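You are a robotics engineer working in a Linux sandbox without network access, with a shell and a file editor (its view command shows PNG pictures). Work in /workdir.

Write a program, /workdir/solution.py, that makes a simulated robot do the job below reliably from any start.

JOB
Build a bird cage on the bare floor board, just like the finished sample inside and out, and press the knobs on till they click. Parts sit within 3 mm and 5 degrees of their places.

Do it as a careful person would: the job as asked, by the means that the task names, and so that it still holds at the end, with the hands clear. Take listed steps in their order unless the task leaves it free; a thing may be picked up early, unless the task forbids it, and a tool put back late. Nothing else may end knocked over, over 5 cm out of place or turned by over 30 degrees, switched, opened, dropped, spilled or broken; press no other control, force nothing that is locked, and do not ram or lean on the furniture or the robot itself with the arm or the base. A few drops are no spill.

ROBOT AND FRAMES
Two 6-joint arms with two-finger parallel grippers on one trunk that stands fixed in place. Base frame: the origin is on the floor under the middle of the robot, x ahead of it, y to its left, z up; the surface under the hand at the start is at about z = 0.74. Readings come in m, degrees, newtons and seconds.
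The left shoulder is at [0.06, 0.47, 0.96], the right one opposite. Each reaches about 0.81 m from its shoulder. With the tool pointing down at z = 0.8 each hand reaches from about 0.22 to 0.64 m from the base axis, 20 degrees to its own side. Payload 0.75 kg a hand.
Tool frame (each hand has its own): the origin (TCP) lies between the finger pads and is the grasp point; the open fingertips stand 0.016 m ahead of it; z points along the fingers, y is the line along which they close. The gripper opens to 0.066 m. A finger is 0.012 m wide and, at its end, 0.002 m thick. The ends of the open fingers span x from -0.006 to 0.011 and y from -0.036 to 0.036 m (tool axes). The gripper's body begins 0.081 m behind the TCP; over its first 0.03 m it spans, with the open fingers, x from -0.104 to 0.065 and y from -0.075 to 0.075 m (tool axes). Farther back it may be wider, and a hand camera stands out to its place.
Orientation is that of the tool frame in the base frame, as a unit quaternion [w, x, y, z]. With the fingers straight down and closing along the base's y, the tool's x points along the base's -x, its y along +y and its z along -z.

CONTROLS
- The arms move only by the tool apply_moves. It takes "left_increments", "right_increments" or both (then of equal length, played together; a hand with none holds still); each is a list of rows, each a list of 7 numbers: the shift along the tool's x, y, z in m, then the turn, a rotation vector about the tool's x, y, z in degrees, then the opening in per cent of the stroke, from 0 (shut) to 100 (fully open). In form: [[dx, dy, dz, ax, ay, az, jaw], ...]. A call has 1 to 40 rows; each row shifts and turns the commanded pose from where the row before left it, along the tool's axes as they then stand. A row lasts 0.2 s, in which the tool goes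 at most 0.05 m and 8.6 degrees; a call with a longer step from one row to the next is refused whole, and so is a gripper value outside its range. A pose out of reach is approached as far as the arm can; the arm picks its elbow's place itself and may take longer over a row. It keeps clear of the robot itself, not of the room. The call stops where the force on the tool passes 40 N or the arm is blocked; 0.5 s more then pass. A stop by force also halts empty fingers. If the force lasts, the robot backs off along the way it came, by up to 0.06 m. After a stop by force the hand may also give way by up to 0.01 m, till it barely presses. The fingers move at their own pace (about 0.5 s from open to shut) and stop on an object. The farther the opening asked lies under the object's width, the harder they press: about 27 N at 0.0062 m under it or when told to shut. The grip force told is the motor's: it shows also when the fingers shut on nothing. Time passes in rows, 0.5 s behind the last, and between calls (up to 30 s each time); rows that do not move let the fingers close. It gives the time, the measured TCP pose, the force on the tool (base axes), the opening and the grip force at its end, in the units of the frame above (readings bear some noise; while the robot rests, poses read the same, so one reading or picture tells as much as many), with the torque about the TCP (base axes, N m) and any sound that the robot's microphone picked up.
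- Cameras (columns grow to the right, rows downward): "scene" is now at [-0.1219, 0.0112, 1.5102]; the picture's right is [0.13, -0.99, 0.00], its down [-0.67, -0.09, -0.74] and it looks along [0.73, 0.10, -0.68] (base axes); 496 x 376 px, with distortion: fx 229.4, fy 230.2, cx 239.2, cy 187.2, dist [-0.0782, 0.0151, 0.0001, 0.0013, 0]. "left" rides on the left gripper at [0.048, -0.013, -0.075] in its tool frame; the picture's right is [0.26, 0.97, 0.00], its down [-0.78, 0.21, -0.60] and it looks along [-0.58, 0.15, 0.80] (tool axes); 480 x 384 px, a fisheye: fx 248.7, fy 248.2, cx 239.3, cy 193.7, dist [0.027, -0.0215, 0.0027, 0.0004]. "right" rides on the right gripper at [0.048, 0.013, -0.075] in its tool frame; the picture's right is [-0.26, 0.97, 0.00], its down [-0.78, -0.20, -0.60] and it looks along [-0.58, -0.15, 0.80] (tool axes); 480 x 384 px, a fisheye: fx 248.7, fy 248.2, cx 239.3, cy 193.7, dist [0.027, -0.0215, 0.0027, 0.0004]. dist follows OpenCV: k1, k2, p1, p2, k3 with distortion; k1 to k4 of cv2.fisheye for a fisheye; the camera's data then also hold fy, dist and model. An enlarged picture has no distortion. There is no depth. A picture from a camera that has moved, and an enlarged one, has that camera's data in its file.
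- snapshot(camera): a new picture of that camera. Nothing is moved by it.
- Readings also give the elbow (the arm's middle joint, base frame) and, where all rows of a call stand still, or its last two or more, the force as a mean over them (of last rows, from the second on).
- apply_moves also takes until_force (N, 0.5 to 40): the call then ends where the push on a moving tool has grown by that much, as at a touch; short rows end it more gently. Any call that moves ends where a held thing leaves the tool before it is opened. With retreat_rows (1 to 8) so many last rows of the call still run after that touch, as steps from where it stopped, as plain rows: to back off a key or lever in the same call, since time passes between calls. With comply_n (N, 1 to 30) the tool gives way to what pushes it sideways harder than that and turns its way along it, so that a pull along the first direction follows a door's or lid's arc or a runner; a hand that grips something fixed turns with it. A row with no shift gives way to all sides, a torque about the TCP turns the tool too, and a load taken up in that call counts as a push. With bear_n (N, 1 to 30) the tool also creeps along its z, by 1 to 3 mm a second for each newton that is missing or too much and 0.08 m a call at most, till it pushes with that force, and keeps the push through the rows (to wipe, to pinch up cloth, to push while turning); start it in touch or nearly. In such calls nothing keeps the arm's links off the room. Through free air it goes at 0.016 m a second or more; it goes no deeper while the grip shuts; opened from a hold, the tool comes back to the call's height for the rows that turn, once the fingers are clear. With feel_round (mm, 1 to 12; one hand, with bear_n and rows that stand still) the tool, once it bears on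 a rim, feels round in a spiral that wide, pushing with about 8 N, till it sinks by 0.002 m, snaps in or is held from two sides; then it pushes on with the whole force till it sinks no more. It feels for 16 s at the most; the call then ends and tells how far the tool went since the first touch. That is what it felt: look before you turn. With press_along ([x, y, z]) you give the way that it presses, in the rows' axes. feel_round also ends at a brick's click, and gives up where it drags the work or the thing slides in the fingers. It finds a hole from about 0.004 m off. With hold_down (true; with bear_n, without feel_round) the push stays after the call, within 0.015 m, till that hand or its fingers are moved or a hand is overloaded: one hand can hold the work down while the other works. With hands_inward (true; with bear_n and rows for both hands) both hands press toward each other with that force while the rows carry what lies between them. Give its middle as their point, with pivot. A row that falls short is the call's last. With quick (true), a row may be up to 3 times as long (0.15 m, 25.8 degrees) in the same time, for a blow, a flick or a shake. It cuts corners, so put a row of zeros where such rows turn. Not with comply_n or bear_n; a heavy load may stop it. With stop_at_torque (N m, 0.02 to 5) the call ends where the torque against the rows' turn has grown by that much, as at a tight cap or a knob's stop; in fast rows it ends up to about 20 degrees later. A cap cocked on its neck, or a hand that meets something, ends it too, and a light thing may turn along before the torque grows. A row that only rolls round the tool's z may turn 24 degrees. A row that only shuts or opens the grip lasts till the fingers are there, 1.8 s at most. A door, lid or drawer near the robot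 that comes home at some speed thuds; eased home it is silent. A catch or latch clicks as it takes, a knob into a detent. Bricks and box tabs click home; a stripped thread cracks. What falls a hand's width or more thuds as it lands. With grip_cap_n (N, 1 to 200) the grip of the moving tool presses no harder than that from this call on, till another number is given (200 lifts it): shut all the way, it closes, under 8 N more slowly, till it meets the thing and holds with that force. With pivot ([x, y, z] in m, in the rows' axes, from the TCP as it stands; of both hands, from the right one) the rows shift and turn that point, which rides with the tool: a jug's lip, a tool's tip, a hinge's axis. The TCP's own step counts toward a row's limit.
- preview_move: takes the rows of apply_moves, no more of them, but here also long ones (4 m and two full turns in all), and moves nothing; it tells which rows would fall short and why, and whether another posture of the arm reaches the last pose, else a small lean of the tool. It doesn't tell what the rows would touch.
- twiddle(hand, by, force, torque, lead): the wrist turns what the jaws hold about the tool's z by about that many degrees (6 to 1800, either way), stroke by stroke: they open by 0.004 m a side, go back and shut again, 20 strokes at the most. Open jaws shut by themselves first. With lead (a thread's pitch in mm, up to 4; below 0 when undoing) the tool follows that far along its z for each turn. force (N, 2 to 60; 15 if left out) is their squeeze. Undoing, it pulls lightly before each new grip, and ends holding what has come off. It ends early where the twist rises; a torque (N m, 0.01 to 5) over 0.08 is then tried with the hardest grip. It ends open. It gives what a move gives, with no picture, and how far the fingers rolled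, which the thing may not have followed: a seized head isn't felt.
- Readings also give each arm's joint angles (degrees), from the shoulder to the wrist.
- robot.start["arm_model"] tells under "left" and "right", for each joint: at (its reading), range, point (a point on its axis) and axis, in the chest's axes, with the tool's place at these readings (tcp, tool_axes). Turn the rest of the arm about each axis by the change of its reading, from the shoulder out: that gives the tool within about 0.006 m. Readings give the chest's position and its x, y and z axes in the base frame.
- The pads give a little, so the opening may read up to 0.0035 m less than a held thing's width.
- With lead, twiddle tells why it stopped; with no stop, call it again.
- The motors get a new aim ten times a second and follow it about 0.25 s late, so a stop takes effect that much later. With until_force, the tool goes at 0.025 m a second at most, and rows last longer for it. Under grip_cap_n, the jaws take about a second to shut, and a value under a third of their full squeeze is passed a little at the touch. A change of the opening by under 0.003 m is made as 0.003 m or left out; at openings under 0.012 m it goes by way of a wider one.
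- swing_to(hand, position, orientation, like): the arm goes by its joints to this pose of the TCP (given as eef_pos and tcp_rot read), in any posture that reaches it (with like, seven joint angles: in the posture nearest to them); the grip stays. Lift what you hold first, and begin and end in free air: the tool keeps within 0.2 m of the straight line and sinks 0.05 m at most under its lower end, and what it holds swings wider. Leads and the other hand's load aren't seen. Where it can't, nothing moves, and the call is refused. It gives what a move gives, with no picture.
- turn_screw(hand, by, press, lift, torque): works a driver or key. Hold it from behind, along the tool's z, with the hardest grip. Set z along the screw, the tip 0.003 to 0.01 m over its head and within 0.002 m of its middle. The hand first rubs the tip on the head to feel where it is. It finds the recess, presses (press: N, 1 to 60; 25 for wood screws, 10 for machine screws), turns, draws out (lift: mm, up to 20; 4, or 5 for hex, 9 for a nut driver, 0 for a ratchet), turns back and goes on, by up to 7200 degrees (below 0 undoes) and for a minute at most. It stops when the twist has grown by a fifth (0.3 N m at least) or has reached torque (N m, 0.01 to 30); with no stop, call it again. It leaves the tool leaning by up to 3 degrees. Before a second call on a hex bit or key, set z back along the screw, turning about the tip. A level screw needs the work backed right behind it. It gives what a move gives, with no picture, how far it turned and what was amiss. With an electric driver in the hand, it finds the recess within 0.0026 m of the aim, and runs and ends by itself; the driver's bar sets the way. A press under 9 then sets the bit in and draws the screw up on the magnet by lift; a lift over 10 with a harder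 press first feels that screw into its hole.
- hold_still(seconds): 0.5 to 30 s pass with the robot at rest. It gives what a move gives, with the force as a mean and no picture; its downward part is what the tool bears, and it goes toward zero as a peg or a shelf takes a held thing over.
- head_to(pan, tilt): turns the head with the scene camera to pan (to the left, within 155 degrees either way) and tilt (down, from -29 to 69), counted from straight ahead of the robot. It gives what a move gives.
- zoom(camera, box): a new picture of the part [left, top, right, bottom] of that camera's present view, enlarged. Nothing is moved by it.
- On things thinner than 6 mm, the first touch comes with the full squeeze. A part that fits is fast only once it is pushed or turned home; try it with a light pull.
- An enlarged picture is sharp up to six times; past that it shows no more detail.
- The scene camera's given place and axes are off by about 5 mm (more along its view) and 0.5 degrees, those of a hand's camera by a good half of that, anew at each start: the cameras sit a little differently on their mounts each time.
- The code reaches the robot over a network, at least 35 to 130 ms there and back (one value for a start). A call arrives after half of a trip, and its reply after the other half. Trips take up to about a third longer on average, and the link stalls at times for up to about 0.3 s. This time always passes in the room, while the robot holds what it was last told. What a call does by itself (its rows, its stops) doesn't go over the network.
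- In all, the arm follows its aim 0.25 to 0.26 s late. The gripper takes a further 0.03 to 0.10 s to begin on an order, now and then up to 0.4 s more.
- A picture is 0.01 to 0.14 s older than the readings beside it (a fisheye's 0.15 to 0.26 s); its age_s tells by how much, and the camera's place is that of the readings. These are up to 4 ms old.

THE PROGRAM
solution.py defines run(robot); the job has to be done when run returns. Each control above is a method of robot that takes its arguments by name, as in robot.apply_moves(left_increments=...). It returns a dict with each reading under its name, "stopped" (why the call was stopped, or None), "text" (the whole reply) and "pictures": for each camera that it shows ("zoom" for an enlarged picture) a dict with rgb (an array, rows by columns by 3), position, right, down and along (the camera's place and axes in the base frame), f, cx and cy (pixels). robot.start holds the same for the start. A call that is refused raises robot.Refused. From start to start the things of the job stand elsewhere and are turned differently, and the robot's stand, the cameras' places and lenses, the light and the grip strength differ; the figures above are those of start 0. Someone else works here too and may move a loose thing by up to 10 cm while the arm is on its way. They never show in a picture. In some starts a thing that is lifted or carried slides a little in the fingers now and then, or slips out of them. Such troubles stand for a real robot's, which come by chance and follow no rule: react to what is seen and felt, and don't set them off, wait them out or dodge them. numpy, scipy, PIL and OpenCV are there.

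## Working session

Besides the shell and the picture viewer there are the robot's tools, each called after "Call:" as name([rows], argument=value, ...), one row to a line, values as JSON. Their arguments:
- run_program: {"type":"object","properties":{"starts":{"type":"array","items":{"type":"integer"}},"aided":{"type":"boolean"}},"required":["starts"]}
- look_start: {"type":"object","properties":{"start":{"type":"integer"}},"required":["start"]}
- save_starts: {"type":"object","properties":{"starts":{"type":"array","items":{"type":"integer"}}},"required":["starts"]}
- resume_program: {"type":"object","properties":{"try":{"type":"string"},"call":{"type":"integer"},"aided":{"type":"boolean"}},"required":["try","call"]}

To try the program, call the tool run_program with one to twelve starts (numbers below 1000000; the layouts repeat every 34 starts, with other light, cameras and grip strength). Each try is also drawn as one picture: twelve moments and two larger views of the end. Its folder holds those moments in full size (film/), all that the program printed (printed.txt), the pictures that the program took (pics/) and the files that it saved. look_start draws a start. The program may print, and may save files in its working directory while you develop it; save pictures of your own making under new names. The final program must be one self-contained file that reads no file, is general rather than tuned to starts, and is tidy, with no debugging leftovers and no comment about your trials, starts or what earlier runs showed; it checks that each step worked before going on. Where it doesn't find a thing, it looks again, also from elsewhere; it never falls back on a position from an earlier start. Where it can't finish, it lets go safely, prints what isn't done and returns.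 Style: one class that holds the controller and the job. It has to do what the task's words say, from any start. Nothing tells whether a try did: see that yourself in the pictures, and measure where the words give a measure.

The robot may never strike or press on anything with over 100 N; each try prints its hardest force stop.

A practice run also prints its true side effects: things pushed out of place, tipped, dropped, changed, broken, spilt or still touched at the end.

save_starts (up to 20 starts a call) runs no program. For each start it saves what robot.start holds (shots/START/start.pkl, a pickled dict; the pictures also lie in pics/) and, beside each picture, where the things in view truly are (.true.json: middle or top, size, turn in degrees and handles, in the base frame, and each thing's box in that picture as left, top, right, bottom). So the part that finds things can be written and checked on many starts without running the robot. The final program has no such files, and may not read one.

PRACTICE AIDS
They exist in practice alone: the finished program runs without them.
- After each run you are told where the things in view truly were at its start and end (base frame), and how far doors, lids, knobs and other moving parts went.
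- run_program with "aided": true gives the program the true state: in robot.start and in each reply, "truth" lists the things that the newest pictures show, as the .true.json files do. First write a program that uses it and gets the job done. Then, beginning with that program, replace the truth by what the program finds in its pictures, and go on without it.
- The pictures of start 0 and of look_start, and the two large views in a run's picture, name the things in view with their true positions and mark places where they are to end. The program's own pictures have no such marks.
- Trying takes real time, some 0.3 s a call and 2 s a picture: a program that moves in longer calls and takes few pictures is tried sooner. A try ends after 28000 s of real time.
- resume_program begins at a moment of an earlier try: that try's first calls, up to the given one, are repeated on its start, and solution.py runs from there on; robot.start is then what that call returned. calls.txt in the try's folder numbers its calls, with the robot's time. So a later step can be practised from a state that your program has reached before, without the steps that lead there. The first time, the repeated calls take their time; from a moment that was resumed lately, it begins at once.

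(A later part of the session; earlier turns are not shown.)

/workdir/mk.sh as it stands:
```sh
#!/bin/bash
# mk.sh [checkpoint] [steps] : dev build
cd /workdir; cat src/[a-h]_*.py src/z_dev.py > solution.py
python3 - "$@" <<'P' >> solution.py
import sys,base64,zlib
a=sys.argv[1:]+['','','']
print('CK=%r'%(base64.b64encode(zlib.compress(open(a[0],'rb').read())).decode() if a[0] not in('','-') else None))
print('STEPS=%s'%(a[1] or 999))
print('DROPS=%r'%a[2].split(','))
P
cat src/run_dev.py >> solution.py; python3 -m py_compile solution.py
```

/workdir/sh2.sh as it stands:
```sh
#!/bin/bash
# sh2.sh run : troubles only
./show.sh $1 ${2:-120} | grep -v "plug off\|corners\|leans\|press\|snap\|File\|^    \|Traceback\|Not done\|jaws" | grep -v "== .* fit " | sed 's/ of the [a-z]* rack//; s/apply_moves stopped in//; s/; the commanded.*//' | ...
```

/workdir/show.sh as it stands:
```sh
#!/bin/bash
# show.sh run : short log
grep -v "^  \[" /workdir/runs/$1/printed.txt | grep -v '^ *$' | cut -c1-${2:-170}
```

```bash
cd /workdir && ./mk.sh - 999 && tail -30 solution.py | grep -n "DROPS=\|STEPS="
```

```text
10:STEPS=999
11:DROPS=['']
```

Call:
run_program(starts=[102,103,104,105,106,107,108,109,111,113,122,127])

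```text
start 102: the program ran to its end; ended at 1236 s after 838 calls; force stops 0; side effects: none; picture: runs/026_start102/film.png
truly, at the start (base frame, m): cage floor board middle [0.523, 0.126, 0.75], turned 91.0 degrees; cage post middle [0.352, -0.177, 0.84], turned -89.0 degrees; cage post middle [0.353, -0.227, 0.84], turned -89.0 degrees; cage post middle [0.354, -0.277, 0.84], turned -89.0 degrees; cage post middle [0.355, -0.327, 0.84], turned -89.0 degrees; short cage wall middle [0.458, 0.393, 0.822], turned -68.0 degrees; short cage wall middle [0.523, 0.42, 0.822], turned -68.0 degrees; cage door wall middle [0.587, 0.446, 0.822], turned -68.0 degrees; long cage wall middle [0.652, 0.472, 0.822], turned -68.0 degrees; bird perch middle [0.351, -0.127, 0.788], turned -89.0 degrees; seed cup middle [0.439, -0.093, 0.756], turned -95.0 degrees; cage roof middle [0.523, -0.326, 0.76], turned 77.0 degrees; corner knob middle [0.281, 0.193, 0.75], turned -108.0 degrees; corner knob middle [0.262, -0.024, 0.75], turned -94.0 degrees; corner knob middle [0.373, 0.426, 0.75], turned 6.0 degrees; corner knob middle [0.289, -0.181, 0.75], turned -85.0 degrees
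truly, at the end (base frame, m): cage floor board middle [0.407, 0.071, 0.75], turned 89.0 degrees; cage post middle [0.467, 0.179, 0.84], turned -1.0 degrees; cage post middle [0.465, -0.038, 0.841], turned 89.0 degrees; cage post middle [0.332, 0.18, 0.84], turned 89.0 degrees; cage post middle [0.329, -0.036, 0.84], turned -1.0 degrees; short cage wall middle [0.397, -0.037, 0.834], turned 179.0 degrees; short cage wall middle [0.4, 0.179, 0.834], turned -1.0 degrees; cage door wall middle [0.466, 0.07, 0.834], turned -91.0 degrees; long cage wall middle [0.33, 0.071, 0.834], turned -91.0 degrees; bird perch middle [0.397, 0.026, 0.788], turned -91.0 degrees; seed cup middle [0.399, 0.124, 0.762], turned 21.0 degrees; cage roof middle [0.398, 0.072, 0.931], turned 89.0 degrees; corner knob middle [0.467, 0.179, 0.932], turned 50.0 degrees; corner knob middle [0.329, -0.036, 0.932], turned -178.0 degrees; corner knob middle [0.332, 0.18, 0.932], turned 169.0 degrees; corner knob middle [0.465, -0.038, 0.932], turned -101.0 degrees
17] match scene+left+right ok knob 1:0.77/194 board:0.27/61 perch 1/postR:0.58/23 all 0.66 strain 2.4 moved [-0.06 -0.12  0.08] [ 0.24  0.18 -0.07] 0.5s
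   plug off -7.4 [-0.51  0.28  8.51] [ 0.21 -0.06  0.23] tool [-0.19 -0.39 -0.5 ]
  [183@823] match scene+left+right ok knob 1:0.84/283 board:0.59/61 perch 1/postR:0.62/23 all 0.71 strain 4.9 moved [-0.12 -0.04  2.12] [ 0.48  0.1  -0.07] 0.7s
== @826 press knob 1
  [184@831] match scene+right ok knob 1:0.98/139 board:0.65/68 perch 1/postR:0.60/55 all 0.77 strain 2.3 moved [-0.02  0.05  0.01] [-0.23  0.05 -0.07] 0.4s
  TEXT 834 heard: snap
   press 22 [ 0.23  0.36 -0.38] [-4.2, -3.9, 13.5]
The cage is built.
END 15 clicked 4 fails 2 cpu 163

start 103: the program ran to its end; ended at 1157 s after 827 calls; force stops 0; side effects: none; picture: runs/026_start103/film.png
truly, at the start (base frame, m): cage floor board middle [0.508, -0.021, 0.75], turned -100.0 degrees; cage post middle [0.332, -0.259, 0.84], turned -88.0 degrees; cage post middle [0.334, -0.309, 0.84], turned -88.0 degrees; cage post middle [0.335, -0.359, 0.84], turned -88.0 degrees; cage post middle [0.337, -0.409, 0.84], turned -88.0 degrees; short cage wall middle [0.297, 0.321, 0.822], turned -85.0 degrees; short cage wall middle [0.367, 0.327, 0.822], turned -85.0 degrees; cage door wall middle [0.437, 0.332, 0.822], turned -85.0 degrees; long cage wall middle [0.506, 0.338, 0.822], turned -85.0 degrees; bird perch middle [0.33, -0.209, 0.788], turned -88.0 degrees; seed cup middle [0.311, -0.033, 0.756], turned 176.0 degrees; cage roof middle [0.562, -0.377, 0.76], turned 87.0 degrees; corner knob middle [0.47, 0.188, 0.75], turned 84.0 degrees; corner knob middle [0.298, -0.124, 0.75], turned 135.0 degrees; corner knob middle [0.416, -0.202, 0.75], turned 96.0 degrees; corner knob middle [0.289, 0.088, 0.75], turned -138.0 degrees
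truly, at the end (base frame, m): cage floor board middle [0.361, 0.033, 0.75], turned 180.0 degrees; cage post middle [0.468, -0.045, 0.84], turned 89.0 degrees; cage post middle [0.252, -0.043, 0.84], turned 178.0 degrees; cage post middle [0.253, 0.093, 0.841], turned 0.0 degrees; cage post middle [0.469, 0.091, 0.84], turned -90.0 degrees; short cage wall middle [0.469, 0.023, 0.834], turned 90.0 degrees; short cage wall middle [0.252, 0.024, 0.834], turned -90.0 degrees; cage door wall middle [0.361, 0.092, 0.834], turned 0.0 degrees; long cage wall middle [0.361, -0.044, 0.834], turned 0.0 degrees; bird perch middle [0.406, 0.024, 0.788], turned -1.0 degrees; seed cup middle [0.308, 0.023, 0.762], turned 139.0 degrees; cage roof middle [0.361, 0.024, 0.931], turned 180.0 degrees; corner knob middle [0.252, 0.093, 0.932], turned -146.0 degrees; corner knob middle [0.468, -0.045, 0.932], turned -117.0 degrees; corner knob middle [0.252, -0.043, 0.932], turned -125.0 degrees; corner knob middle [0.469, 0.091, 0.932], turned 100.0 degrees
4@805] match scene+left+right ok knob 1:0.73/254 board:0.00/0 perch 1/postR:0.75/81 all 0.71 strain 2.4 moved [-0.16  0.15  0.05] [ 1.11 -0.04  0.04] 0.5s
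   plug off -8.0 [ 0.03 -0.25  7.7 ] [-0.23 -1.16 -0.16] tool [-0.28 -0.51 -1.48]
  [185@811] match scene+left+right ok knob 1:0.88/289 board:0.00/0 perch 1/postR:0.76/112 all 0.79 strain 4.5 moved [-0.13  0.4   1.89] [ 0.62  0.03 -0.03] 0.5s
== @814 press knob 1
  [186@819] match scene+right ok knob 1:0.89/142 board:0.67/64 perch 1/postR:0.65/127 all 0.77 strain 2.5 moved [ 0.13  0.07 -0.03] [-0.22  0.03  0.14] 0.4s
  TEXT 823 heard: snap
   press 22 [1.32 0.93 0.2 ] [-1.4, -1.4, 15.6]
The cage is built.
END 15 clicked 4 fails 0 cpu 160

start 104: the program ran to its end; ended at 1945 s after 1204 calls; force stops 1, the hardest at 40 N; side effects: none; picture: runs/026_start104/film.png
truly, at the start (base frame, m): cage floor board middle [0.561, -0.05, 0.75], turned -90.0 degrees; cage post middle [0.444, -0.325, 0.84], turned -104.0 degrees; cage post middle [0.432, -0.373, 0.84], turned -104.0 degrees; cage post middle [0.419, -0.422, 0.84], turned -104.0 degrees; cage post middle [0.407, -0.47, 0.84], turned -104.0 degrees; short cage wall middle [0.483, 0.218, 0.822], turned -89.0 degrees; short cage wall middle [0.553, 0.219, 0.822], turned -89.0 degrees; cage door wall middle [0.623, 0.219, 0.822], turned -89.0 degrees; long cage wall middle [0.693, 0.22, 0.822], turned -89.0 degrees; bird perch middle [0.457, -0.276, 0.788], turned -104.0 degrees; seed cup middle [0.396, -0.17, 0.756], turned -88.0 degrees; cage roof middle [0.71, -0.288, 0.76], turned 4.0 degrees; corner knob middle [0.558, 0.374, 0.75], turned -33.0 degrees; corner knob middle [0.411, 0.077, 0.75], turned -93.0 degrees; corner knob middle [0.44, 0.006, 0.75], turned 95.0 degrees; corner knob middle [0.571, 0.117, 0.75], turned -44.0 degrees
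truly, at the end (base frame, m): cage floor board middle [0.444, -0.019, 0.75], turned -104.0 degrees; cage post middle [0.493, -0.142, 0.841], turned -13.0 degrees; cage post middle [0.412, 0.1, 0.84], turned -104.0 degrees; cage post middle [0.545, 0.068, 0.84], turned -104.0 degrees; cage post middle [0.361, -0.109, 0.84], turned -104.0 degrees; short cage wall middle [0.479, 0.084, 0.834], turned -14.0 degrees; short cage wall middle [0.427, -0.126, 0.834], turned -14.0 degrees; cage door wall middle [0.387, -0.005, 0.834], turned -104.0 degrees; long cage wall middle [0.519, -0.037, 0.834], turned -104.0 degrees; bird perch middle [0.464, 0.023, 0.788], turned -104.0 degrees; seed cup middle [0.44, -0.071, 0.762], turned -53.0 degrees; cage roof middle [0.453, -0.021, 0.931], turned 76.0 degrees; corner knob middle [0.412, 0.1, 0.932], turned 136.0 degrees; corner knob middle [0.361, -0.109, 0.932], turned -170.0 degrees; corner knob middle [0.545, 0.068, 0.932], turned 63.0 degrees; corner knob middle [0.493, -0.143, 0.932], turned 162.0 degrees
0.00/0 perch 1/postR:0.74/94 all 0.72 strain 3.2 moved [ 0.36  0.01 -0.33] [ 0.17 -0.04  0.07] 0.4s
   plug off -6.7 [ 0.77 -0.82  9.22] [-0.06 -0.11 -0.13] tool [ 0.31 -0.84  0.21]
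  [337@1188] match scene+left+right ok knob 1:0.90/231 board:0.00/0 perch 1/postR:0.73/155 all 0.75 strain 5.4 moved [-0.31 -1.14  2.28] [-0.18  0.05 -0.03] 0.6s
== @1191 press knob 1
  [338@1196] match scene+right ok knob 1:0.98/141 board:0.88/37 perch 1/postR:0.79/44 all 0.86 strain 2.7 moved [ 0.02 -0.2   0.01] [ 0.03  0.24 -0.04] 0.4s
   press 22 [1.03 1.18 0.19] [-1.2, -0.4, 14.7]
  TEXT 1200 heard: snap
   press 29 [ 0.77  0.71 -0.65] [-3.5, -1.1, 24.5]
The cage is built.
END 15 clicked 4 fails 15 cpu 354

start 105: the program ran to its end; ended at 1340 s after 916 calls; force stops 0; side effects: none; picture: runs/026_start105/film.png
truly, at the start (base frame, m): cage floor board middle [0.511, 0.162, 0.75], turned -9.0 degrees; cage post middle [0.386, -0.104, 0.84], turned -95.0 degrees; cage post middle [0.382, -0.154, 0.84], turned -95.0 degrees; cage post middle [0.378, -0.204, 0.84], turned -95.0 degrees; cage post middle [0.373, -0.254, 0.84], turned -95.0 degrees; short cage wall middle [0.34, 0.39, 0.822], turned -88.0 degrees; short cage wall middle [0.41, 0.393, 0.822], turned -88.0 degrees; cage door wall middle [0.48, 0.396, 0.822], turned -88.0 degrees; long cage wall middle [0.55, 0.399, 0.822], turned -88.0 degrees; bird perch middle [0.391, -0.055, 0.788], turned -95.0 degrees; seed cup middle [0.285, -0.257, 0.756], turned 159.0 degrees; cage roof middle [0.581, -0.228, 0.76], turned 165.0 degrees; corner knob middle [0.283, 0.312, 0.75], turned 125.0 degrees; corner knob middle [0.299, 0.178, 0.75], turned 37.0 degrees; corner knob middle [0.313, 0.13, 0.75], turned -94.0 degrees; corner knob middle [0.326, 0.24, 0.75], turned 34.0 degrees
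truly, at the end (base frame, m): cage floor board middle [0.433, 0.121, 0.75], turned 75.0 degrees; cage post middle [0.387, 0.246, 0.84], turned 75.0 degrees; cage post middle [0.518, 0.21, 0.84], turned -105.0 degrees; cage post middle [0.33, 0.037, 0.84], turned -105.0 degrees; cage post middle [0.461, 0.001, 0.84], turned -105.0 degrees; short cage wall middle [0.453, 0.228, 0.834], turned -15.0 degrees; short cage wall middle [0.396, 0.019, 0.834], turned 165.0 degrees; cage door wall middle [0.49, 0.106, 0.834], turned -105.0 degrees; long cage wall middle [0.359, 0.141, 0.834], turned -105.0 degrees; bird perch middle [0.412, 0.08, 0.788], turned -105.0 degrees; seed cup middle [0.437, 0.174, 0.762], turned -146.0 degrees; cage roof middle [0.424, 0.124, 0.931], turned -105.0 degrees; corner knob middle [0.33, 0.037, 0.932], turned -162.0 degrees; corner knob middle [0.518, 0.21, 0.932], turned 102.0 degrees; corner knob middle [0.461, 0.001, 0.932], turned 127.0 degrees; corner knob middle [0.387, 0.246, 0.932], turned 88.0 degrees
13@894] match scene+left+right ok knob 4:0.43/249 board:0.49/52 perch 1/postR:0.68/85 all 0.65 strain 4.1 moved [-0.11  0.19 -0.03] [0.22 0.02 0.33] 0.7s
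   plug off -7.0 [-0.31  0.52  8.97] [-0.08 -0.3   0.72] tool [-0.21  0.23 -0.09]
  [214@900] match scene+left+right ok knob 4:0.92/272 board:0.77/168 perch 1/postR:0.76/112 all 0.70 strain 5.4 moved [-0.24 -0.32  2.3 ] [-0.08 -0.03 -0.06] 0.7s
== @903 press knob 4
  [215@908] match scene+right ok knob 4:0.91/143 board:0.80/342 perch 1/postR:0.78/154 all 0.78 strain 4.6 moved [ 0.08 -0.22 -0.  ] [-0.06  0.13  0.04] 0.7s
  TEXT 912 heard: snap
   press 22 [0.16 1.17 0.13] [3.5, 8.2, 20.3]
The cage is built.
END 15 clicked 4 fails 1 cpu 198

start 106: the program ran to its end; ended at 1231 s after 854 calls; force stops 0; side effects: none; picture: runs/026_start106/film.png
truly, at the start (base frame, m): cage floor board middle [0.573, 0.055, 0.75], turned -10.0 degrees; cage post middle [0.345, -0.129, 0.84], turned -88.0 degrees; cage post middle [0.347, -0.179, 0.84], turned -88.0 degrees; cage post middle [0.349, -0.229, 0.84], turned -88.0 degrees; cage post middle [0.351, -0.279, 0.84], turned -88.0 degrees; short cage wall middle [0.49, 0.381, 0.822], turned -87.0 degrees; short cage wall middle [0.56, 0.384, 0.822], turned -87.0 degrees; cage door wall middle [0.63, 0.387, 0.822], turned -87.0 degrees; long cage wall middle [0.7, 0.39, 0.822], turned -87.0 degrees; bird perch middle [0.343, -0.079, 0.788], turned -88.0 degrees; seed cup middle [0.45, -0.419, 0.756], turned 116.0 degrees; cage roof middle [0.56, -0.191, 0.76], turned -177.0 degrees; corner knob middle [0.421, 0.295, 0.75], turned 26.0 degrees; corner knob middle [0.544, 0.242, 0.75], turned 44.0 degrees; corner knob middle [0.376, 0.204, 0.75], turned -15.0 degrees; corner knob middle [0.599, 0.211, 0.75], turned 27.0 degrees
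truly, at the end (base frame, m): cage floor board middle [0.417, 0.069, 0.75], turned 0.0 degrees; cage post middle [0.525, 0.146, 0.84], turned 0.0 degrees; cage post middle [0.308, 0.145, 0.84], turned 90.0 degrees; cage post middle [0.525, 0.01, 0.84], turned 90.0 degrees; cage post middle [0.309, 0.009, 0.84], turned 0.0 degrees; short cage wall middle [0.525, 0.079, 0.834], turned 90.0 degrees; short cage wall middle [0.309, 0.077, 0.834], turned -90.0 degrees; cage door wall middle [0.417, 0.01, 0.834], turned 0.0 degrees; long cage wall middle [0.417, 0.146, 0.834], turned 0.0 degrees; bird perch middle [0.372, 0.078, 0.788], turned 0.0 degrees; seed cup middle [0.469, 0.077, 0.762], turned 124.0 degrees; cage roof middle [0.417, 0.077, 0.931], turned -180.0 degrees; corner knob middle [0.525, 0.146, 0.932], turned 10.0 degrees; corner knob middle [0.309, 0.009, 0.932], turned -157.0 degrees; corner knob middle [0.525, 0.01, 0.932], turned -158.0 degrees; corner knob middle [0.308, 0.145, 0.932], turned 161.0 degrees
ard:0.22/6 perch 1/postR:0.00/0 all 0.55 strain 3.2 moved [ 0.35 -0.2   0.07] [-0.28 -0.25  0.01] 0.6s
   plug off -7.6 [-0.3   0.28  8.35] [-0.25  0.03  0.33] tool [ 0.13  0.35 -0.65]
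  [203@838] match scene+left+right ok knob 4:0.72/313 board:0.41/82 perch 1/postR:0.76/71 all 0.67 strain 5.2 moved [-0.2   0.36  2.16] [ 0.14 -0.07  0.04] 0.8s
== @841 press knob 4
  [204@846] match scene+right ok knob 4:0.96/151 board:0.80/256 perch 1/postR:0.76/122 all 0.80 strain 4.9 moved [ 0.03 -0.03  0.05] [-0.04  0.11  0.13] 0.6s
   press 22 [0.44 1.26 0.68] [-1.2, -1.7, 15.4]
  TEXT 850 heard: snap
   press 29 [-0.04 -0.68 -0.49] [-5.5, -9.7, 19.0]
The cage is built.
END 15 clicked 4 fails 2 cpu 183

start 107: the program ran to its end; ended at 1289 s after 827 calls; force stops 0; side effects: none; picture: runs/026_start107/film.png
truly, at the start (base frame, m): cage floor board middle [0.478, -0.082, 0.75], turned -88.0 degrees; cage post middle [0.324, -0.339, 0.84], turned -96.0 degrees; cage post middle [0.319, -0.389, 0.84], turned -96.0 degrees; cage post middle [0.314, -0.439, 0.84], turned -96.0 degrees; cage post middle [0.309, -0.488, 0.84], turned -96.0 degrees; short cage wall middle [0.42, 0.226, 0.822], turned -84.0 degrees; short cage wall middle [0.489, 0.233, 0.822], turned -84.0 degrees; cage door wall middle [0.559, 0.24, 0.822], turned -84.0 degrees; long cage wall middle [0.629, 0.247, 0.822], turned -84.0 degrees; bird perch middle [0.329, -0.289, 0.788], turned -96.0 degrees; seed cup middle [0.445, -0.408, 0.756], turned 150.0 degrees; cage roof middle [0.601, -0.403, 0.76], turned -91.0 degrees; corner knob middle [0.336, 0.008, 0.75], turned 119.0 degrees; corner knob middle [0.28, 0.109, 0.75], turned 152.0 degrees; corner knob middle [0.305, -0.101, 0.75], turned -80.0 degrees; corner knob middle [0.642, -0.1, 0.75], turned -47.0 degrees
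truly, at the end (base frame, m): cage floor board middle [0.346, -0.02, 0.75], turned -104.0 degrees; cage post middle [0.448, 0.065, 0.84], turned 76.0 degrees; cage post middle [0.316, 0.1, 0.841], turned -15.0 degrees; cage post middle [0.394, -0.144, 0.84], turned -104.0 degrees; cage post middle [0.262, -0.11, 0.84], turned -14.0 degrees; short cage wall middle [0.382, 0.082, 0.834], turned -14.0 degrees; short cage wall middle [0.328, -0.127, 0.834], turned -15.0 degrees; cage door wall middle [0.289, -0.006, 0.834], turned -105.0 degrees; long cage wall middle [0.421, -0.04, 0.834], turned -105.0 degrees; bird perch middle [0.366, 0.022, 0.788], turned 76.0 degrees; seed cup middle [0.342, -0.072, 0.762], turned -176.0 degrees; cage roof middle [0.354, -0.022, 0.931], turned -104.0 degrees; corner knob middle [0.316, 0.099, 0.932], turned 41.0 degrees; corner knob middle [0.448, 0.065, 0.932], turned 84.0 degrees; corner knob middle [0.262, -0.11, 0.932], turned 134.0 degrees; corner knob middle [0.569, -0.069, 0.753], turned -14.0 degrees
 knob 3 can't be brought to its place
  [g@823] knob 3 scene 0.23@[309  -8 750] 0.23@[298  -4 771] 0.23@[295  -2 778] 0.3s
  [g@823] knob 3 scene 0.18@[ 251 -107  754] 0.18@[ 241 -105  774] 0.17@[248 -99 771] 0.1s
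  [g@823] knob 3 scene  0.1s
  [g@826] knob 3 left+scene 0.55@[569 -74 765] 0.54@[572 -77 749] 0.54@[574 -91 745] 0.5s
  [g@826] knob 3 scene+left 0.59@[575 -76 757] 0.54@[572 -73 755] 0.53@[571 -58 766] 0.5s
  [196@826] best_of left+scene knob 3 n=40 worth 45.55 at [571.95 -72.08 753.03] -177 1.8s
== @826 [196] fallen knob 3 [571.95 -72.08 753.03] up [-0.   -0.01 -1.  ]
the knob 3 can't be brought to its place
Not done: a knob isn't in its place
END 14 clicked 3 fails 11 cpu 201

start 108: the program ran to its end; ended at 1355 s after 907 calls; force stops 0; side effects: none; picture: runs/026_start108/film.png
truly, at the start (base frame, m): cage floor board middle [0.562, 0.059, 0.75], turned -61.0 degrees; cage post middle [0.367, -0.203, 0.84], turned -93.0 degrees; cage post middle [0.364, -0.253, 0.84], turned -93.0 degrees; cage post middle [0.361, -0.303, 0.84], turned -93.0 degrees; cage post middle [0.359, -0.353, 0.84], turned -93.0 degrees; short cage wall middle [0.421, 0.427, 0.822], turned -111.0 degrees; short cage wall middle [0.486, 0.401, 0.822], turned -111.0 degrees; cage door wall middle [0.551, 0.375, 0.822], turned -111.0 degrees; long cage wall middle [0.616, 0.35, 0.822], turned -111.0 degrees; bird perch middle [0.369, -0.153, 0.788], turned -93.0 degrees; seed cup middle [0.376, -0.024, 0.756], turned 23.0 degrees; cage roof middle [0.655, -0.38, 0.76], turned 111.0 degrees; corner knob middle [0.306, -0.052, 0.75], turned 169.0 degrees; corner knob middle [0.49, -0.178, 0.75], turned 143.0 degrees; corner knob middle [0.39, 0.152, 0.75], turned -95.0 degrees; corner knob middle [0.36, 0.219, 0.75], turned -127.0 degrees
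truly, at the end (base frame, m): cage floor board middle [0.44, -0.007, 0.75], turned -46.0 degrees; cage post middle [0.571, -0.032, 0.84], turned 44.0 degrees; cage post middle [0.422, 0.125, 0.84], turned 43.0 degrees; cage post middle [0.472, -0.126, 0.84], turned -47.0 degrees; cage post middle [0.323, 0.031, 0.84], turned -46.0 degrees; short cage wall middle [0.373, 0.078, 0.834], turned -137.0 degrees; short cage wall middle [0.522, -0.078, 0.834], turned -137.0 degrees; cage door wall middle [0.398, -0.047, 0.834], turned -46.0 degrees; long cage wall middle [0.497, 0.046, 0.834], turned 134.0 degrees; bird perch middle [0.416, 0.032, 0.788], turned -47.0 degrees; seed cup middle [0.482, -0.038, 0.762], turned -34.0 degrees; cage roof middle [0.447, 0.0, 0.931], turned 134.0 degrees; corner knob middle [0.472, -0.126, 0.932], turned -51.0 degrees; corner knob middle [0.571, -0.032, 0.932], turned -142.0 degrees; corner knob middle [0.422, 0.125, 0.932], turned 84.0 degrees; corner knob middle [0.323, 0.031, 0.932], turned -148.0 degrees
[256@886] match scene+left+right ok knob 4:0.69/226 board:0.57/18 perch 1/postR:0.00/0 all 0.82 strain 3.1 moved [-0.04  0.2   0.13] [ 0.19 -0.1  -0.05] 0.4s
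   plug off -7.0 [ 0.17 -0.42  8.97] [-0.09 -0.21 -0.12] tool [-0.15 -0.47 -0.04]
  [257@892] match scene+left+right ok knob 4:0.89/278 board:0.65/23 perch 1/postR:0.00/0 all 0.87 strain 4.2 moved [ 0.21 -0.01  2.13] [ 0.19 -0.08  0.11] 0.5s
== @895 press knob 4
  [258@900] match scene+right ok knob 4:0.81/133 board:0.67/24 perch 1/postR:0.00/0 all 0.90 strain 2.5 moved [ 0.13 -0.17 -0.02] [-0.07  0.03 -0.07] 0.4s
  TEXT 903 heard: snap
   press 22 [0.22 0.54 0.11] [-3.9, -3.1, 16.3]
The cage is built.
END 15 clicked 4 fails 1 cpu 201

start 109: the program ran to its end; ended at 1284 s after 872 calls; force stops 0; side effects: none; picture: runs/026_start109/film.png
truly, at the start (base frame, m): cage floor board middle [0.526, 0.108, 0.75], turned -6.0 degrees; cage post middle [0.413, -0.106, 0.84], turned -89.0 degrees; cage post middle [0.414, -0.156, 0.84], turned -89.0 degrees; cage post middle [0.415, -0.206, 0.84], turned -89.0 degrees; cage post middle [0.415, -0.256, 0.84], turned -89.0 degrees; short cage wall middle [0.362, 0.391, 0.822], turned -91.0 degrees; short cage wall middle [0.432, 0.39, 0.822], turned -91.0 degrees; cage door wall middle [0.502, 0.389, 0.822], turned -91.0 degrees; long cage wall middle [0.572, 0.389, 0.822], turned -91.0 degrees; bird perch middle [0.413, -0.056, 0.788], turned -89.0 degrees; seed cup middle [0.318, 0.031, 0.756], turned 64.0 degrees; cage roof middle [0.649, -0.135, 0.76], turned 167.0 degrees; corner knob middle [0.698, 0.253, 0.75], turned -30.0 degrees; corner knob middle [0.319, 0.093, 0.75], turned 74.0 degrees; corner knob middle [0.332, 0.231, 0.75], turned 4.0 degrees; corner knob middle [0.341, -0.154, 0.75], turned -34.0 degrees
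truly, at the end (base frame, m): cage floor board middle [0.428, 0.088, 0.75], turned -5.0 degrees; cage post middle [0.314, 0.04, 0.84], turned -6.0 degrees; cage post middle [0.53, 0.02, 0.841], turned -93.0 degrees; cage post middle [0.327, 0.175, 0.841], turned -95.0 degrees; short cage wall middle [0.321, 0.107, 0.834], turned -95.0 degrees; short cage wall middle [0.536, 0.087, 0.834], turned -95.0 degrees; cage door wall middle [0.422, 0.029, 0.834], turned 174.0 degrees; long cage wall middle [0.435, 0.165, 0.834], turned -5.0 degrees; seed cup middle [0.48, 0.092, 0.762], turned 32.0 degrees; cage roof middle [0.429, 0.097, 0.931], turned 175.0 degrees; corner knob middle [0.53, 0.019, 0.932], turned 23.0 degrees; corner knob middle [0.326, 0.175, 0.932], turned 174.0 degrees; corner knob middle [0.542, 0.155, 0.932], turned 59.0 degrees; corner knob middle [0.314, 0.04, 0.932], turned 178.0 degrees; wall stand middle [0.467, 0.39, 0.755], turned -91.0 degrees
0.05] 0.3s
  [198@851] match left+right ok knob 4:0.68/197 board:0.00/0 perch 1/postR:0.00/0 all 0.59 strain 2.7 moved [ 0.03  0.01 -0.21] [-0.18 -0.13  0.11] 0.4s
   plug off -9.1 [-0.11 -0.07  6.82] [-0.24 -0.03  0.42] tool [-0.17  0.09 -2.18]
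  [199@856] match left+right ok knob 4:0.82/246 board:0.00/0 perch 1/postR:0.00/0 all 0.69 strain 3.7 moved [ 0.22 -0.32  1.97] [-0.21 -0.04 -0.06] 0.5s
== @859 press knob 4
  [200@864] match scene+left ok knob 4:0.93/131 board:0.69/78 perch 1/postR:0.00/0 all 0.76 strain 2.6 moved [ 0.08 -0.71 -0.04] [-0.01  0.06  0.19] 0.4s
  TEXT 868 heard: snap
   press 22 [ 0.65 -1.05  0.33] [1.3, -1.4, 18.5]
The cage is built.
END 15 clicked 4 fails 6 cpu 178

start 111: the program ran to its end; ended at 1301 s after 920 calls; force stops 0; side effects: none; picture: runs/026_start111/film.png
truly, at the start (base frame, m): cage floor board middle [0.561, 0.059, 0.75], turned 29.0 degrees; cage post middle [0.405, -0.189, 0.84], turned -88.0 degrees; cage post middle [0.407, -0.239, 0.84], turned -88.0 degrees; cage post middle [0.409, -0.289, 0.84], turned -88.0 degrees; cage post middle [0.411, -0.339, 0.84], turned -88.0 degrees; short cage wall middle [0.494, 0.386, 0.822], turned -96.0 degrees; short cage wall middle [0.563, 0.379, 0.822], turned -96.0 degrees; cage door wall middle [0.633, 0.372, 0.822], turned -96.0 degrees; long cage wall middle [0.703, 0.365, 0.822], turned -96.0 degrees; bird perch middle [0.403, -0.139, 0.788], turned -88.0 degrees; seed cup middle [0.328, -0.197, 0.756], turned -28.0 degrees; cage roof middle [0.638, -0.245, 0.76], turned -31.0 degrees; corner knob middle [0.404, 0.377, 0.75], turned -60.0 degrees; corner knob middle [0.331, 0.156, 0.75], turned -129.0 degrees; corner knob middle [0.334, 0.056, 0.75], turned -49.0 degrees; corner knob middle [0.487, 0.233, 0.75], turned 34.0 degrees
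truly, at the end (base frame, m): cage floor board middle [0.391, 0.072, 0.75], turned 90.0 degrees; cage post middle [0.45, 0.18, 0.84], turned 0.0 degrees; cage post middle [0.314, 0.18, 0.84], turned 90.0 degrees; cage post middle [0.314, -0.037, 0.84], turned -180.0 degrees; cage post middle [0.45, -0.036, 0.84], turned 0.0 degrees; short cage wall middle [0.381, 0.18, 0.834], turned 0.0 degrees; short cage wall middle [0.382, -0.036, 0.834], turned -180.0 degrees; cage door wall middle [0.45, 0.072, 0.834], turned -90.0 degrees; long cage wall middle [0.314, 0.071, 0.834], turned -90.0 degrees; bird perch middle [0.382, 0.027, 0.788], turned -90.0 degrees; seed cup middle [0.382, 0.123, 0.762], turned 38.0 degrees; cage roof middle [0.382, 0.071, 0.93], turned 90.0 degrees; corner knob middle [0.314, -0.037, 0.932], turned -180.0 degrees; corner knob middle [0.314, 0.18, 0.932], turned -143.0 degrees; corner knob middle [0.45, -0.036, 0.932], turned -90.0 degrees; corner knob middle [0.45, 0.18, 0.932], turned 78.0 degrees

  [234@897] match scene+left+right ok knob 1:0.62/261 board:0.78/62 perch 1/postR:0.61/28 all 0.65 strain 3.7 moved [0.03 0.27 0.08] [ 0.19  0.01 -0.11] 0.5s
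   plug off -7.8 [-1.55  0.51  8.18] [-0.1   0.   -0.33] tool [-0.04 -1.13 -0.82]
  [235@903] match scene+left+right ok knob 1:0.90/291 board:0.83/68 perch 1/postR:0.74/28 all 0.65 strain 4.2 moved [0.08 0.03 2.  ] [ 0.24  0.15 -0.03] 0.6s
== @906 press knob 1
  [236@911] match scene+right ok knob 1:0.93/148 board:0.72/102 perch 1/postR:0.70/98 all 0.77 strain 2.7 moved [ 0.14 -0.03 -0.05] [-0.21  0.03 -0.01] 0.4s
  TEXT 916 heard: snap
   press 22 [0.82 0.67 0.08] [-0.1, 0.0, 18.0]
The cage is built.
END 15 clicked 4 fails 2 cpu 196

start 113: the program ran to its end; ended at 1118 s after 789 calls; force stops 0; side effects: none; picture: runs/026_start113/film.png
truly, at the start (base frame, m): cage floor board middle [0.553, 0.139, 0.75], turned 90.0 degrees; cage post middle [0.392, -0.193, 0.84], turned -100.0 degrees; cage post middle [0.383, -0.242, 0.84], turned -100.0 degrees; cage post middle [0.374, -0.292, 0.84], turned -100.0 degrees; cage post middle [0.365, -0.341, 0.84], turned -100.0 degrees; short cage wall middle [0.389, 0.368, 0.822], turned -67.0 degrees; short cage wall middle [0.453, 0.396, 0.822], turned -67.0 degrees; cage door wall middle [0.517, 0.423, 0.822], turned -67.0 degrees; long cage wall middle [0.582, 0.451, 0.822], turned -67.0 degrees; bird perch middle [0.401, -0.144, 0.788], turned -100.0 degrees; seed cup middle [0.329, 0.166, 0.756], turned 64.0 degrees; cage roof middle [0.626, -0.176, 0.76], turned 90.0 degrees; corner knob middle [0.356, 0.251, 0.75], turned 63.0 degrees; corner knob middle [0.457, -0.038, 0.75], turned 144.0 degrees; corner knob middle [0.371, 0.021, 0.75], turned 7.0 degrees; corner knob middle [0.304, 0.315, 0.75], turned -117.0 degrees
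truly, at the end (base frame, m): cage floor board middle [0.366, 0.047, 0.75], turned 75.0 degrees; cage post middle [0.263, -0.037, 0.84], turned -105.0 degrees; cage post middle [0.395, -0.072, 0.84], turned -105.0 degrees; cage post middle [0.319, 0.171, 0.84], turned -106.0 degrees; cage post middle [0.45, 0.137, 0.84], turned -105.0 degrees; short cage wall middle [0.329, -0.055, 0.834], turned 165.0 degrees; short cage wall middle [0.385, 0.154, 0.834], turned -15.0 degrees; cage door wall middle [0.422, 0.033, 0.834], turned 75.0 degrees; long cage wall middle [0.291, 0.067, 0.834], turned -105.0 degrees; bird perch middle [0.345, 0.006, 0.788], turned -105.0 degrees; seed cup middle [0.371, 0.1, 0.762], turned 5.0 degrees; cage roof middle [0.357, 0.05, 0.93], turned 75.0 degrees; corner knob middle [0.319, 0.171, 0.932], turned 52.0 degrees; corner knob middle [0.263, -0.037, 0.932], turned 139.0 degrees; corner knob middle [0.395, -0.072, 0.932], turned -38.0 degrees; corner knob middle [0.45, 0.137, 0.932], turned 62.0 degrees
180@768] match scene+left+right ok knob 2:0.35/228 board:0.87/58 perch 1/postR:0.62/42 all 0.56 strain 3.1 moved [ 0.1  -0.36 -0.01] [-1.38 -0.42  0.25] 0.5s
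   plug off -7.5 [-0.86  0.47  8.34] [-0.47  0.25  0.14] tool [-0.33 -0.38 -0.62]
  [181@774] match scene+left+right ok knob 2:0.79/338 board:0.87/65 perch 1/postR:0.72/43 all 0.67 strain 4.5 moved [0.04 0.24 2.05] [0.19 0.18 0.19] 0.5s
== @777 press knob 2
  [182@782] match scene+right ok knob 2:0.98/149 board:0.82/117 perch 1/postR:0.76/82 all 0.71 strain 2.6 moved [-0.15 -0.01  0.  ] [-0.11  0.06 -0.19] 0.4s
  TEXT 785 heard: snap
   press 22 [ 0.52  0.69 -0.46] [-3.7, -4.2, 18.3]
The cage is built.
END 15 clicked 4 fails 0 cpu 161

start 122: the program ran to its end; ended at 1324 s after 870 calls; force stops 0; side effects: none; picture: runs/026_start122/film.png
truly, at the start (base frame, m): cage floor board middle [0.485, -0.044, 0.75], turned -3.0 degrees; cage post middle [0.39, -0.247, 0.84], turned -97.0 degrees; cage post middle [0.384, -0.297, 0.84], turned -97.0 degrees; cage post middle [0.378, -0.347, 0.84], turned -97.0 degrees; cage post middle [0.372, -0.396, 0.84], turned -97.0 degrees; short cage wall middle [0.449, 0.355, 0.822], turned -102.0 degrees; short cage wall middle [0.518, 0.34, 0.822], turned -102.0 degrees; cage door wall middle [0.586, 0.325, 0.822], turned -102.0 degrees; long cage wall middle [0.654, 0.31, 0.822], turned -102.0 degrees; bird perch middle [0.396, -0.198, 0.788], turned -97.0 degrees; seed cup middle [0.445, 0.151, 0.756], turned 100.0 degrees; cage roof middle [0.576, -0.423, 0.76], turned 3.0 degrees; corner knob middle [0.373, 0.347, 0.75], turned 104.0 degrees; corner knob middle [0.516, 0.109, 0.75], turned 168.0 degrees; corner knob middle [0.517, 0.194, 0.75], turned -8.0 degrees; corner knob middle [0.323, -0.015, 0.75], turned -164.0 degrees
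truly, at the end (base frame, m): cage floor board middle [0.425, -0.012, 0.75], turned -161.0 degrees; cage post middle [0.553, -0.05, 0.84], turned 19.0 degrees; cage post middle [0.348, -0.119, 0.84], turned -72.0 degrees; cage post middle [0.304, 0.009, 0.84], turned -71.0 degrees; cage post middle [0.509, 0.079, 0.84], turned -161.0 degrees; short cage wall middle [0.531, 0.015, 0.834], turned 109.0 degrees; short cage wall middle [0.326, -0.055, 0.834], turned -71.0 degrees; cage door wall middle [0.407, 0.045, 0.834], turned 19.0 degrees; long cage wall middle [0.451, -0.084, 0.834], turned -161.0 degrees; bird perch middle [0.471, -0.006, 0.788], turned -161.0 degrees; seed cup middle [0.379, -0.037, 0.762], turned 28.0 degrees; cage roof middle [0.428, -0.02, 0.931], turned 19.0 degrees; corner knob middle [0.304, 0.009, 0.932], turned -166.0 degrees; corner knob middle [0.553, -0.05, 0.932], turned 160.0 degrees; corner knob middle [0.509, 0.079, 0.932], turned 83.0 degrees; corner knob middle [0.348, -0.119, 0.932], turned -46.0 degrees
4@849] match left+right ok knob 4:0.60/201 board:0.58/21 perch 1/postR:0.65/96 all 0.71 strain 3.7 moved [ 0.5  -0.17 -0.9 ] [-0.26  0.95  0.03] 0.5s
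   plug off -9.0 [ 0.87 -0.    6.79] [ 0.56  0.76 -0.03] tool [ 1.13 -0.12 -2.09]
  [275@855] match scene+left+right ok knob 4:0.95/294 board:0.86/138 perch 1/postR:0.62/305 all 0.77 strain 4.7 moved [ 0.14 -0.41  2.16] [-0.06  0.25  0.08] 0.8s
== @858 press knob 4
  [276@863] match scene+right ok knob 4:0.97/147 board:0.86/203 perch 1/postR:0.49/40 all 0.79 strain 2.1 moved [-0.05 -0.03 -0.02] [-0.13  0.17 -0.02] 0.6s
  TEXT 866 heard: snap
   press 22 [ 0.2   0.18 -0.61] [-2.0, -4.3, 13.7]
The cage is built.
END 15 clicked 4 fails 1 cpu 192

start 127: the program ran to its end; ended at 1173 s after 834 calls; force stops 0; side effects: none; picture: runs/026_start127/film.png
truly, at the start (base frame, m): cage floor board middle [0.63, 0.111, 0.75], turned -94.0 degrees; cage post middle [0.47, -0.112, 0.84], turned -90.0 degrees; cage post middle [0.469, -0.162, 0.84], turned -90.0 degrees; cage post middle [0.469, -0.212, 0.84], turned -90.0 degrees; cage post middle [0.469, -0.262, 0.84], turned -90.0 degrees; short cage wall middle [0.485, 0.366, 0.822], turned -63.0 degrees; short cage wall middle [0.548, 0.398, 0.822], turned -63.0 degrees; cage door wall middle [0.61, 0.43, 0.822], turned -63.0 degrees; long cage wall middle [0.672, 0.462, 0.822], turned -63.0 degrees; bird perch middle [0.47, -0.062, 0.788], turned -90.0 degrees; seed cup middle [0.418, 0.042, 0.756], turned 80.0 degrees; cage roof middle [0.685, -0.259, 0.76], turned 95.0 degrees; corner knob middle [0.46, 0.181, 0.75], turned -170.0 degrees; corner knob middle [0.478, 0.127, 0.75], turned 159.0 degrees; corner knob middle [0.366, 0.298, 0.75], turned -26.0 degrees; corner knob middle [0.385, -0.165, 0.75], turned 24.0 degrees
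truly, at the end (base frame, m): cage floor board middle [0.431, 0.126, 0.75], turned -91.0 degrees; cage post middle [0.374, 0.234, 0.84], turned -90.0 degrees; cage post middle [0.51, 0.233, 0.84], turned -2.0 degrees; cage post middle [0.371, 0.018, 0.84], turned -91.0 degrees; cage post middle [0.507, 0.017, 0.84], turned -91.0 degrees; short cage wall middle [0.442, 0.233, 0.834], turned 0.0 degrees; short cage wall middle [0.439, 0.017, 0.834], turned -1.0 degrees; cage door wall middle [0.373, 0.126, 0.834], turned -91.0 degrees; long cage wall middle [0.508, 0.125, 0.834], turned -91.0 degrees; bird perch middle [0.441, 0.17, 0.788], turned -91.0 degrees; seed cup middle [0.441, 0.073, 0.762], turned 61.0 degrees; cage roof middle [0.44, 0.125, 0.93], turned 89.0 degrees; corner knob middle [0.51, 0.233, 0.932], turned 86.0 degrees; corner knob middle [0.371, 0.018, 0.932], turned -154.0 degrees; corner knob middle [0.374, 0.234, 0.932], turned 145.0 degrees; corner knob middle [0.507, 0.016, 0.932], turned -89.0 degrees
5s
  [161@813] match scene+left+right ok knob 4:0.50/322 board:0.71/11 perch 1/postR:0.80/72 all 0.69 strain 3.6 moved [-0.1   0.01 -0.01] [0.03 0.22 0.1 ] 0.4s
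   plug off -5.9 [-0.59  1.14 10.02] [-0.17 -0.48  0.48] tool [0.41 0.94 0.94]
  [162@819] match scene+left+right ok knob 4:0.97/265 board:0.80/22 perch 1/postR:0.69/72 all 0.76 strain 6.0 moved [-0.2   0.02  2.15] [-0.19 -0.11  0.06] 0.5s
== @822 press knob 4
  [163@827] match scene+left ok knob 4:0.96/131 board:0.91/73 perch 1/postR:0.68/94 all 0.84 strain 2.5 moved [ 0.16 -0.01  0.02] [0.18 0.01 0.06] 0.4s
  TEXT 830 heard: snap
   press 22 [ 2.53 -0.82 -1.35] [5.2, -4.1, 21.1]
The cage is built.
END 15 clicked 4 fails 0 cpu 150
```

```bash
cd /workdir; for s in 107 104; do echo "--- $s"; ./sh2.sh 026_start$s 125 48 | grep -v "^The cage\|^END"; done
```

```text
--- 107
== @43 t=84 aside knob 4 left cost 2.2 tilt 0 to [314.1 321.4 750.5]
== @59 t=142 aside knob 2 left cost 2.1 tilt 0 to [304.14 229.69 750.5 ]
== @74 t=173 aside knob 1 right cost 2.7 tilt 0 to [ 416.33 -513.86  750.5 ]
== @91 t=210 pull board right cost 0.0 tilt 0 width 55 to [360. -25.] -105
== @742 t=1108 aside knob 3 right cost 7.3 tilt 42 to [ 436.72 -412.81  750.5 ]
the knob 3 isn't where it was
== @754 [187] fallen knob 3 [571.7  -70.64 753.47] up [-0.01 -0.03 -1.  ]
the knob 3 can't be brought to its place
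== @762 [188] fallen knob 3 [571.8  -71.45 753.24] up [-0.   -0.02 -1.  ]
the knob 3 can't be brought to its place
== @770 [189] fallen knob 3 [572.49 -74.04 751.96] up [ 0.   -0.01 -1.  ]
the knob 3 can't be brought to its place
== @778 [190] fallen knob 3 [574.51 -75.64 751.61] up [-0.   -0.02 -1.  ]
the knob 3 can't be brought to its place
== @786 [191] fallen knob 3 [572.44 -71.58 752.62] up [-0.02 -0.03 -1.  ]
the knob 3 can't be brought to its place
== @794 [192] fallen knob 3 [571.74 -69.81 753.83] up [-0.01 -0.01 -1.  ]
the knob 3 can't be brought to its place
== @802 [193] fallen knob 3 [572.8  -77.38 750.79] up [ 0.   -0.02 -1.  ]
the knob 3 can't be brought to its place
== @810 [194] fallen knob 3 [572.17 -70.73 753.26] up [-0.01 -0.02 -1.  ]
the knob 3 can't be brought to its place
== @818 [195] fallen knob 3 [571.85 -70.74 753.42] up [-0.01 -0.03 -1.  ]
the knob 3 can't be brought to its place
== @826 [196] fallen knob 3 [571.95 -72.08 753.03] up [-0.   -0.01 -1.  ]
the knob 3 can't be brought to its place
--- 104
== @43 t=81 aside cup right cost 0.9 tilt 0 to [ 605.44 -503.91  740.  ]
== @59 t=131 aside knob 2 left cost 2.2 tilt 0 to [438.61 387.01 750.5 ]
the knob 2 has moved
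== @68 t=152 aside knob 2 left cost 2.6 tilt 0 to [450.22 368.06 750.5 ]
== @87 t=191 aside knob 3 left cost 4.0 tilt 14 to [407.98 499.1  750.5 ]
== @106 t=228 pull board right cost 1.3 tilt 20 width 55 to [460. -25.] -105
== @121 t=252 pull board right cost 0.3 tilt 0 width 55 to [460. -25.] -105
the cup isn't where it was
== @153 [48] fallen cup [ 526.26 -510.25  755.05] up [ 0.   -0.01  1.  ]
the post 5 isn't where it was
== @277 [68] fallen post 5/postR [ 408.03 -468.47  810.64] up [ 0.   -0.08 -1.  ]
== @277 t=475 pass post 5/postR right cost 2.2 tilt 40 to [ 406.21   -7.19 1062.94]
the post 5 isn't where it was
== @293 [71] fallen post 5/postR [ 417.63 -481.79  830.47] up [-0.01  0.    1.  ]
the post 5 isn't where it was
== @310 [74] fallen post 5/postR [ 409.65 -474.5   838.32] up [ 0. -0.  1.]
the perch 1 isn't where it was
== @406 [89] fallen perch 1/postR not found
== @421 [92] fallen perch 1/postR not found
== @430 [94] fallen perch 1/postR not found
== @442 [97] fallen perch 1/postR not found
== @455 [100] fallen perch 1/postR not found
== @467 [103] fallen perch 1/postR not found
== @479 [106] fallen perch 1/postR not found
== @487 [108] fallen perch 1/postR not found
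== @495 [110] fallen perch 1/postR [ 460.84 -280.83  788.32] up [0.02 0.04 1.  ]
no perch was at hand
  STOP 665  row 7 (left hand): the held thing left the tool
the short wall 2 has slipped out of the fingers
== @679 [176] fallen short wall 2/wallR [647.38 336.11 813.53] up [0.02 0.75 0.66]
the short wall 2 isn't where it was
== @703 [186] fallen short wall 2/wallR not found
== @709 t=1174 pull wallR left cost 0.4 tilt 15 width 16 to [576.08 235.29] -77
the fingers don't get round the wall rack
== @728 t=1202 pull wallR left cost 0.5 tilt 0 width 16 to [583.25 228.92] -75
  STOP 733  row 5 (left hand): the force on the tool passed its limit at 40 N (the readings are from af
the fingers don't get round the wall rack
== @747 t=1236 pull wallR left cost 0.4 tilt 0 width 16 to [574.91 209.92] -79
the wall rack isn't where it was
== @766 [212] fallen short wall 2/wallR not found
== @772 t=1274 pull wallR left cost 0.2 tilt 0 width 16 to [594.61 225.98] -75
the fingers don't get round the wall rack
== @789 t=1307 pull wallR left cost 0.6 tilt 15 width 16 to [562.94 212.63] -78
== @811 t=1345 pass long wall 4/wallR left cost 3.5 tilt 50 to [452.51  23.94 992.62]
the long wall 4 isn't where it was
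== @826 [237] fallen short wall 2/wallR [658.94 274.57 825.39] up [ 0.05 -0.06  1.  ]
== @829 [238] fallen long wall 4/wallR [667.49 233.89 825.81] up [ 0.   -0.05  1.  ]
the short wall 2 can't be brought to its place
```

```bash
cd /workdir && cat > tr.sh <<'E'
#!/bin/bash
# tr.sh runs... : failures with the step before
for r in "$@"; do echo "--- $r"; grep -v "^  \[\|^   \|^ *$\|TEXT.*snap\|^The cage\|^END" runs/$r/printed.txt | awk '/^== .*(fit|aside|pass|pull|press|straighten) /{last=$2" "$4" "$5" "$6; if($0~/ (pass|straighten) /)print "   ",$0; next} {print last " => " $0}' | sed 's/ of the [a-z]* rack//; s/apply_moves stopped in//; s/; the commanded.*//' | cut -c1-140 | uniq | head -${N:-12}; done
E
chmod +x tr.sh; ./tr.sh 026_start{102,103,105,106,108,109,111,113,122,127}
```

```text
--- 026_start102
@43 pull board left => the board isn't where it was
@102 aside knob 3 => the knob 3 isn't where it was
--- 026_start103
--- 026_start105
@178 aside cup right =>   STOP 188  row 6 (right hand): the held thing left the tool
@178 aside cup right => the cup has slipped out of the fingers
@178 aside cup right => == @199 [50] fallen cup [ 302.71 -255.83  758.83] up [-1.    0.08 -0.03]
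    == @199 t=352 pass cup right cost 7.0 tilt 11 to [ 418.03    0.57 1138.8 ]
--- 026_start106
@111 aside knob 3 => the knob 3 has moved
@717 fit knob 1 => the knob 1 isn't where it was
--- 026_start108
@166 fit cup right => the cup isn't where it was
@166 fit cup right => == @201 [55] fallen cup [477.89 -39.59 764.  ] up [ 0. -0.  1.]
    == @603 t=892 pass short wall 2/wallR left cost 4.2 tilt 20 to [ 503.55 -125.98 1096.79]
--- 026_start109
@62 aside knob 1 => the knob 1 isn't where it was
@62 aside knob 1 => == @84 [38] fallen knob 1 not found
@101 aside cup left => the cup isn't where it was
@101 aside cup left => == @115 [47] fallen knob 1 not found
@735 aside knob 4 => the knob 4 isn't where it was
@803 fit knob 4 => the knob 4 isn't where it was
@812 fit knob 4 => the knob 4 isn't where it was
@822 fit knob 4 => the knob 4 isn't where it was
--- 026_start111
@59 aside knob 1 => the knob 1 isn't where it was
@227 fit post 4/postR => the post 4 has slid in the fingers
--- 026_start113
--- 026_start122
@58 pull board right => the board isn't where it was
    == @573 t=877 pass long wall 4/wallR left cost 3.2 tilt 40 to [ 519.67  -11.88 1070.6 ]
--- 026_start127
    == @326 t=492 pass post 3/postR right cost 2.1 tilt 60 to [ 452.52 -106.01 1067.7 ]
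```

```bash
cd /workdir && grep -n "@74[0-9]\|@75[0-4]" runs/026_start107/printed.txt | cut -c1-200; grep -n "^ *7[45][0-9]\b" runs/026_start107/calls.txt | cut -c1-120 | head -14; ls runs/026_start107/ | grep "v18[0-9]"
```

```text
267:== @742 t=1108 aside knob 3 right cost 7.3 tilt 42 to [ 436.72 -412.81  750.5 ]
268:  [183@746] best_of right knob 3 n=8 worth 0.00 at [ 643.9  -101.67  750.5 ] -22 0.4s
270:  [184@751] best_of scene knob 3 n=0 worth 0.00 at [ 643.9  -101.67  750.5 ] -22 0.0s
271:  [185@751] best_of scene knob 3 n=0 worth 0.00 at [ 643.9  -101.67  750.5 ] -22 0.0s
272:  [186@751] best_of scene knob 3 n=0 worth 0.00 at [ 643.9  -101.67  750.5 ] -22 0.0s
273:  [g@751] knob 3 scene 0.26@[308  -6 761] 0.25@[300  -6 773] 0.24@[309  -5 751] 0.2s
274:  [g@751] knob 3 scene 0.17@[254 -99 759] 0.16@[248 -96 771] 0.2s
275:  [g@751] knob 3 scene  0.1s
276:  [g@754] knob 3 left+scene 0.56@[568 -65 770] 0.54@[571 -71 754] 0.53@[568 -60 769] 0.4s
277:  [g@754] knob 3 scene+left 0.59@[571 -61 771] 0.54@[570 -70 755] 0.53@[569 -58 772] 0.3s
278:  [187@754] best_of left+scene knob 3 n=40 worth 47.98 at [571.7  -70.64 753.47] 177 2.0s
279:== @754 [187] fallen knob 3 [571.7  -70.64 753.47] up [-0.01 -0.03 -1.  ]
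740:740 1108.6 s zoom
741:741 1108.8 s zoom
742:742 1109.0 s zoom
743:743 1114.0 s apply_moves
744:744 1115.6 s apply_moves
745:745 1124.2 s apply_moves
746:746 1124.4 s zoom
747:747 1133.3 s apply_moves
748:748 1133.4 s zoom
749:749 1133.6 s zoom
750:750 1133.8 s zoom
751:751 1134.2 s snapshot
752:752 1140.5 s apply_moves
753:753 1140.7 s zoom
v180.jpg
v181.jpg
v182.jpg
v183.jpg
v184.jpg
v185.jpg
v186.jpg
v187.jpg
v188.jpg
v189.jpg
```

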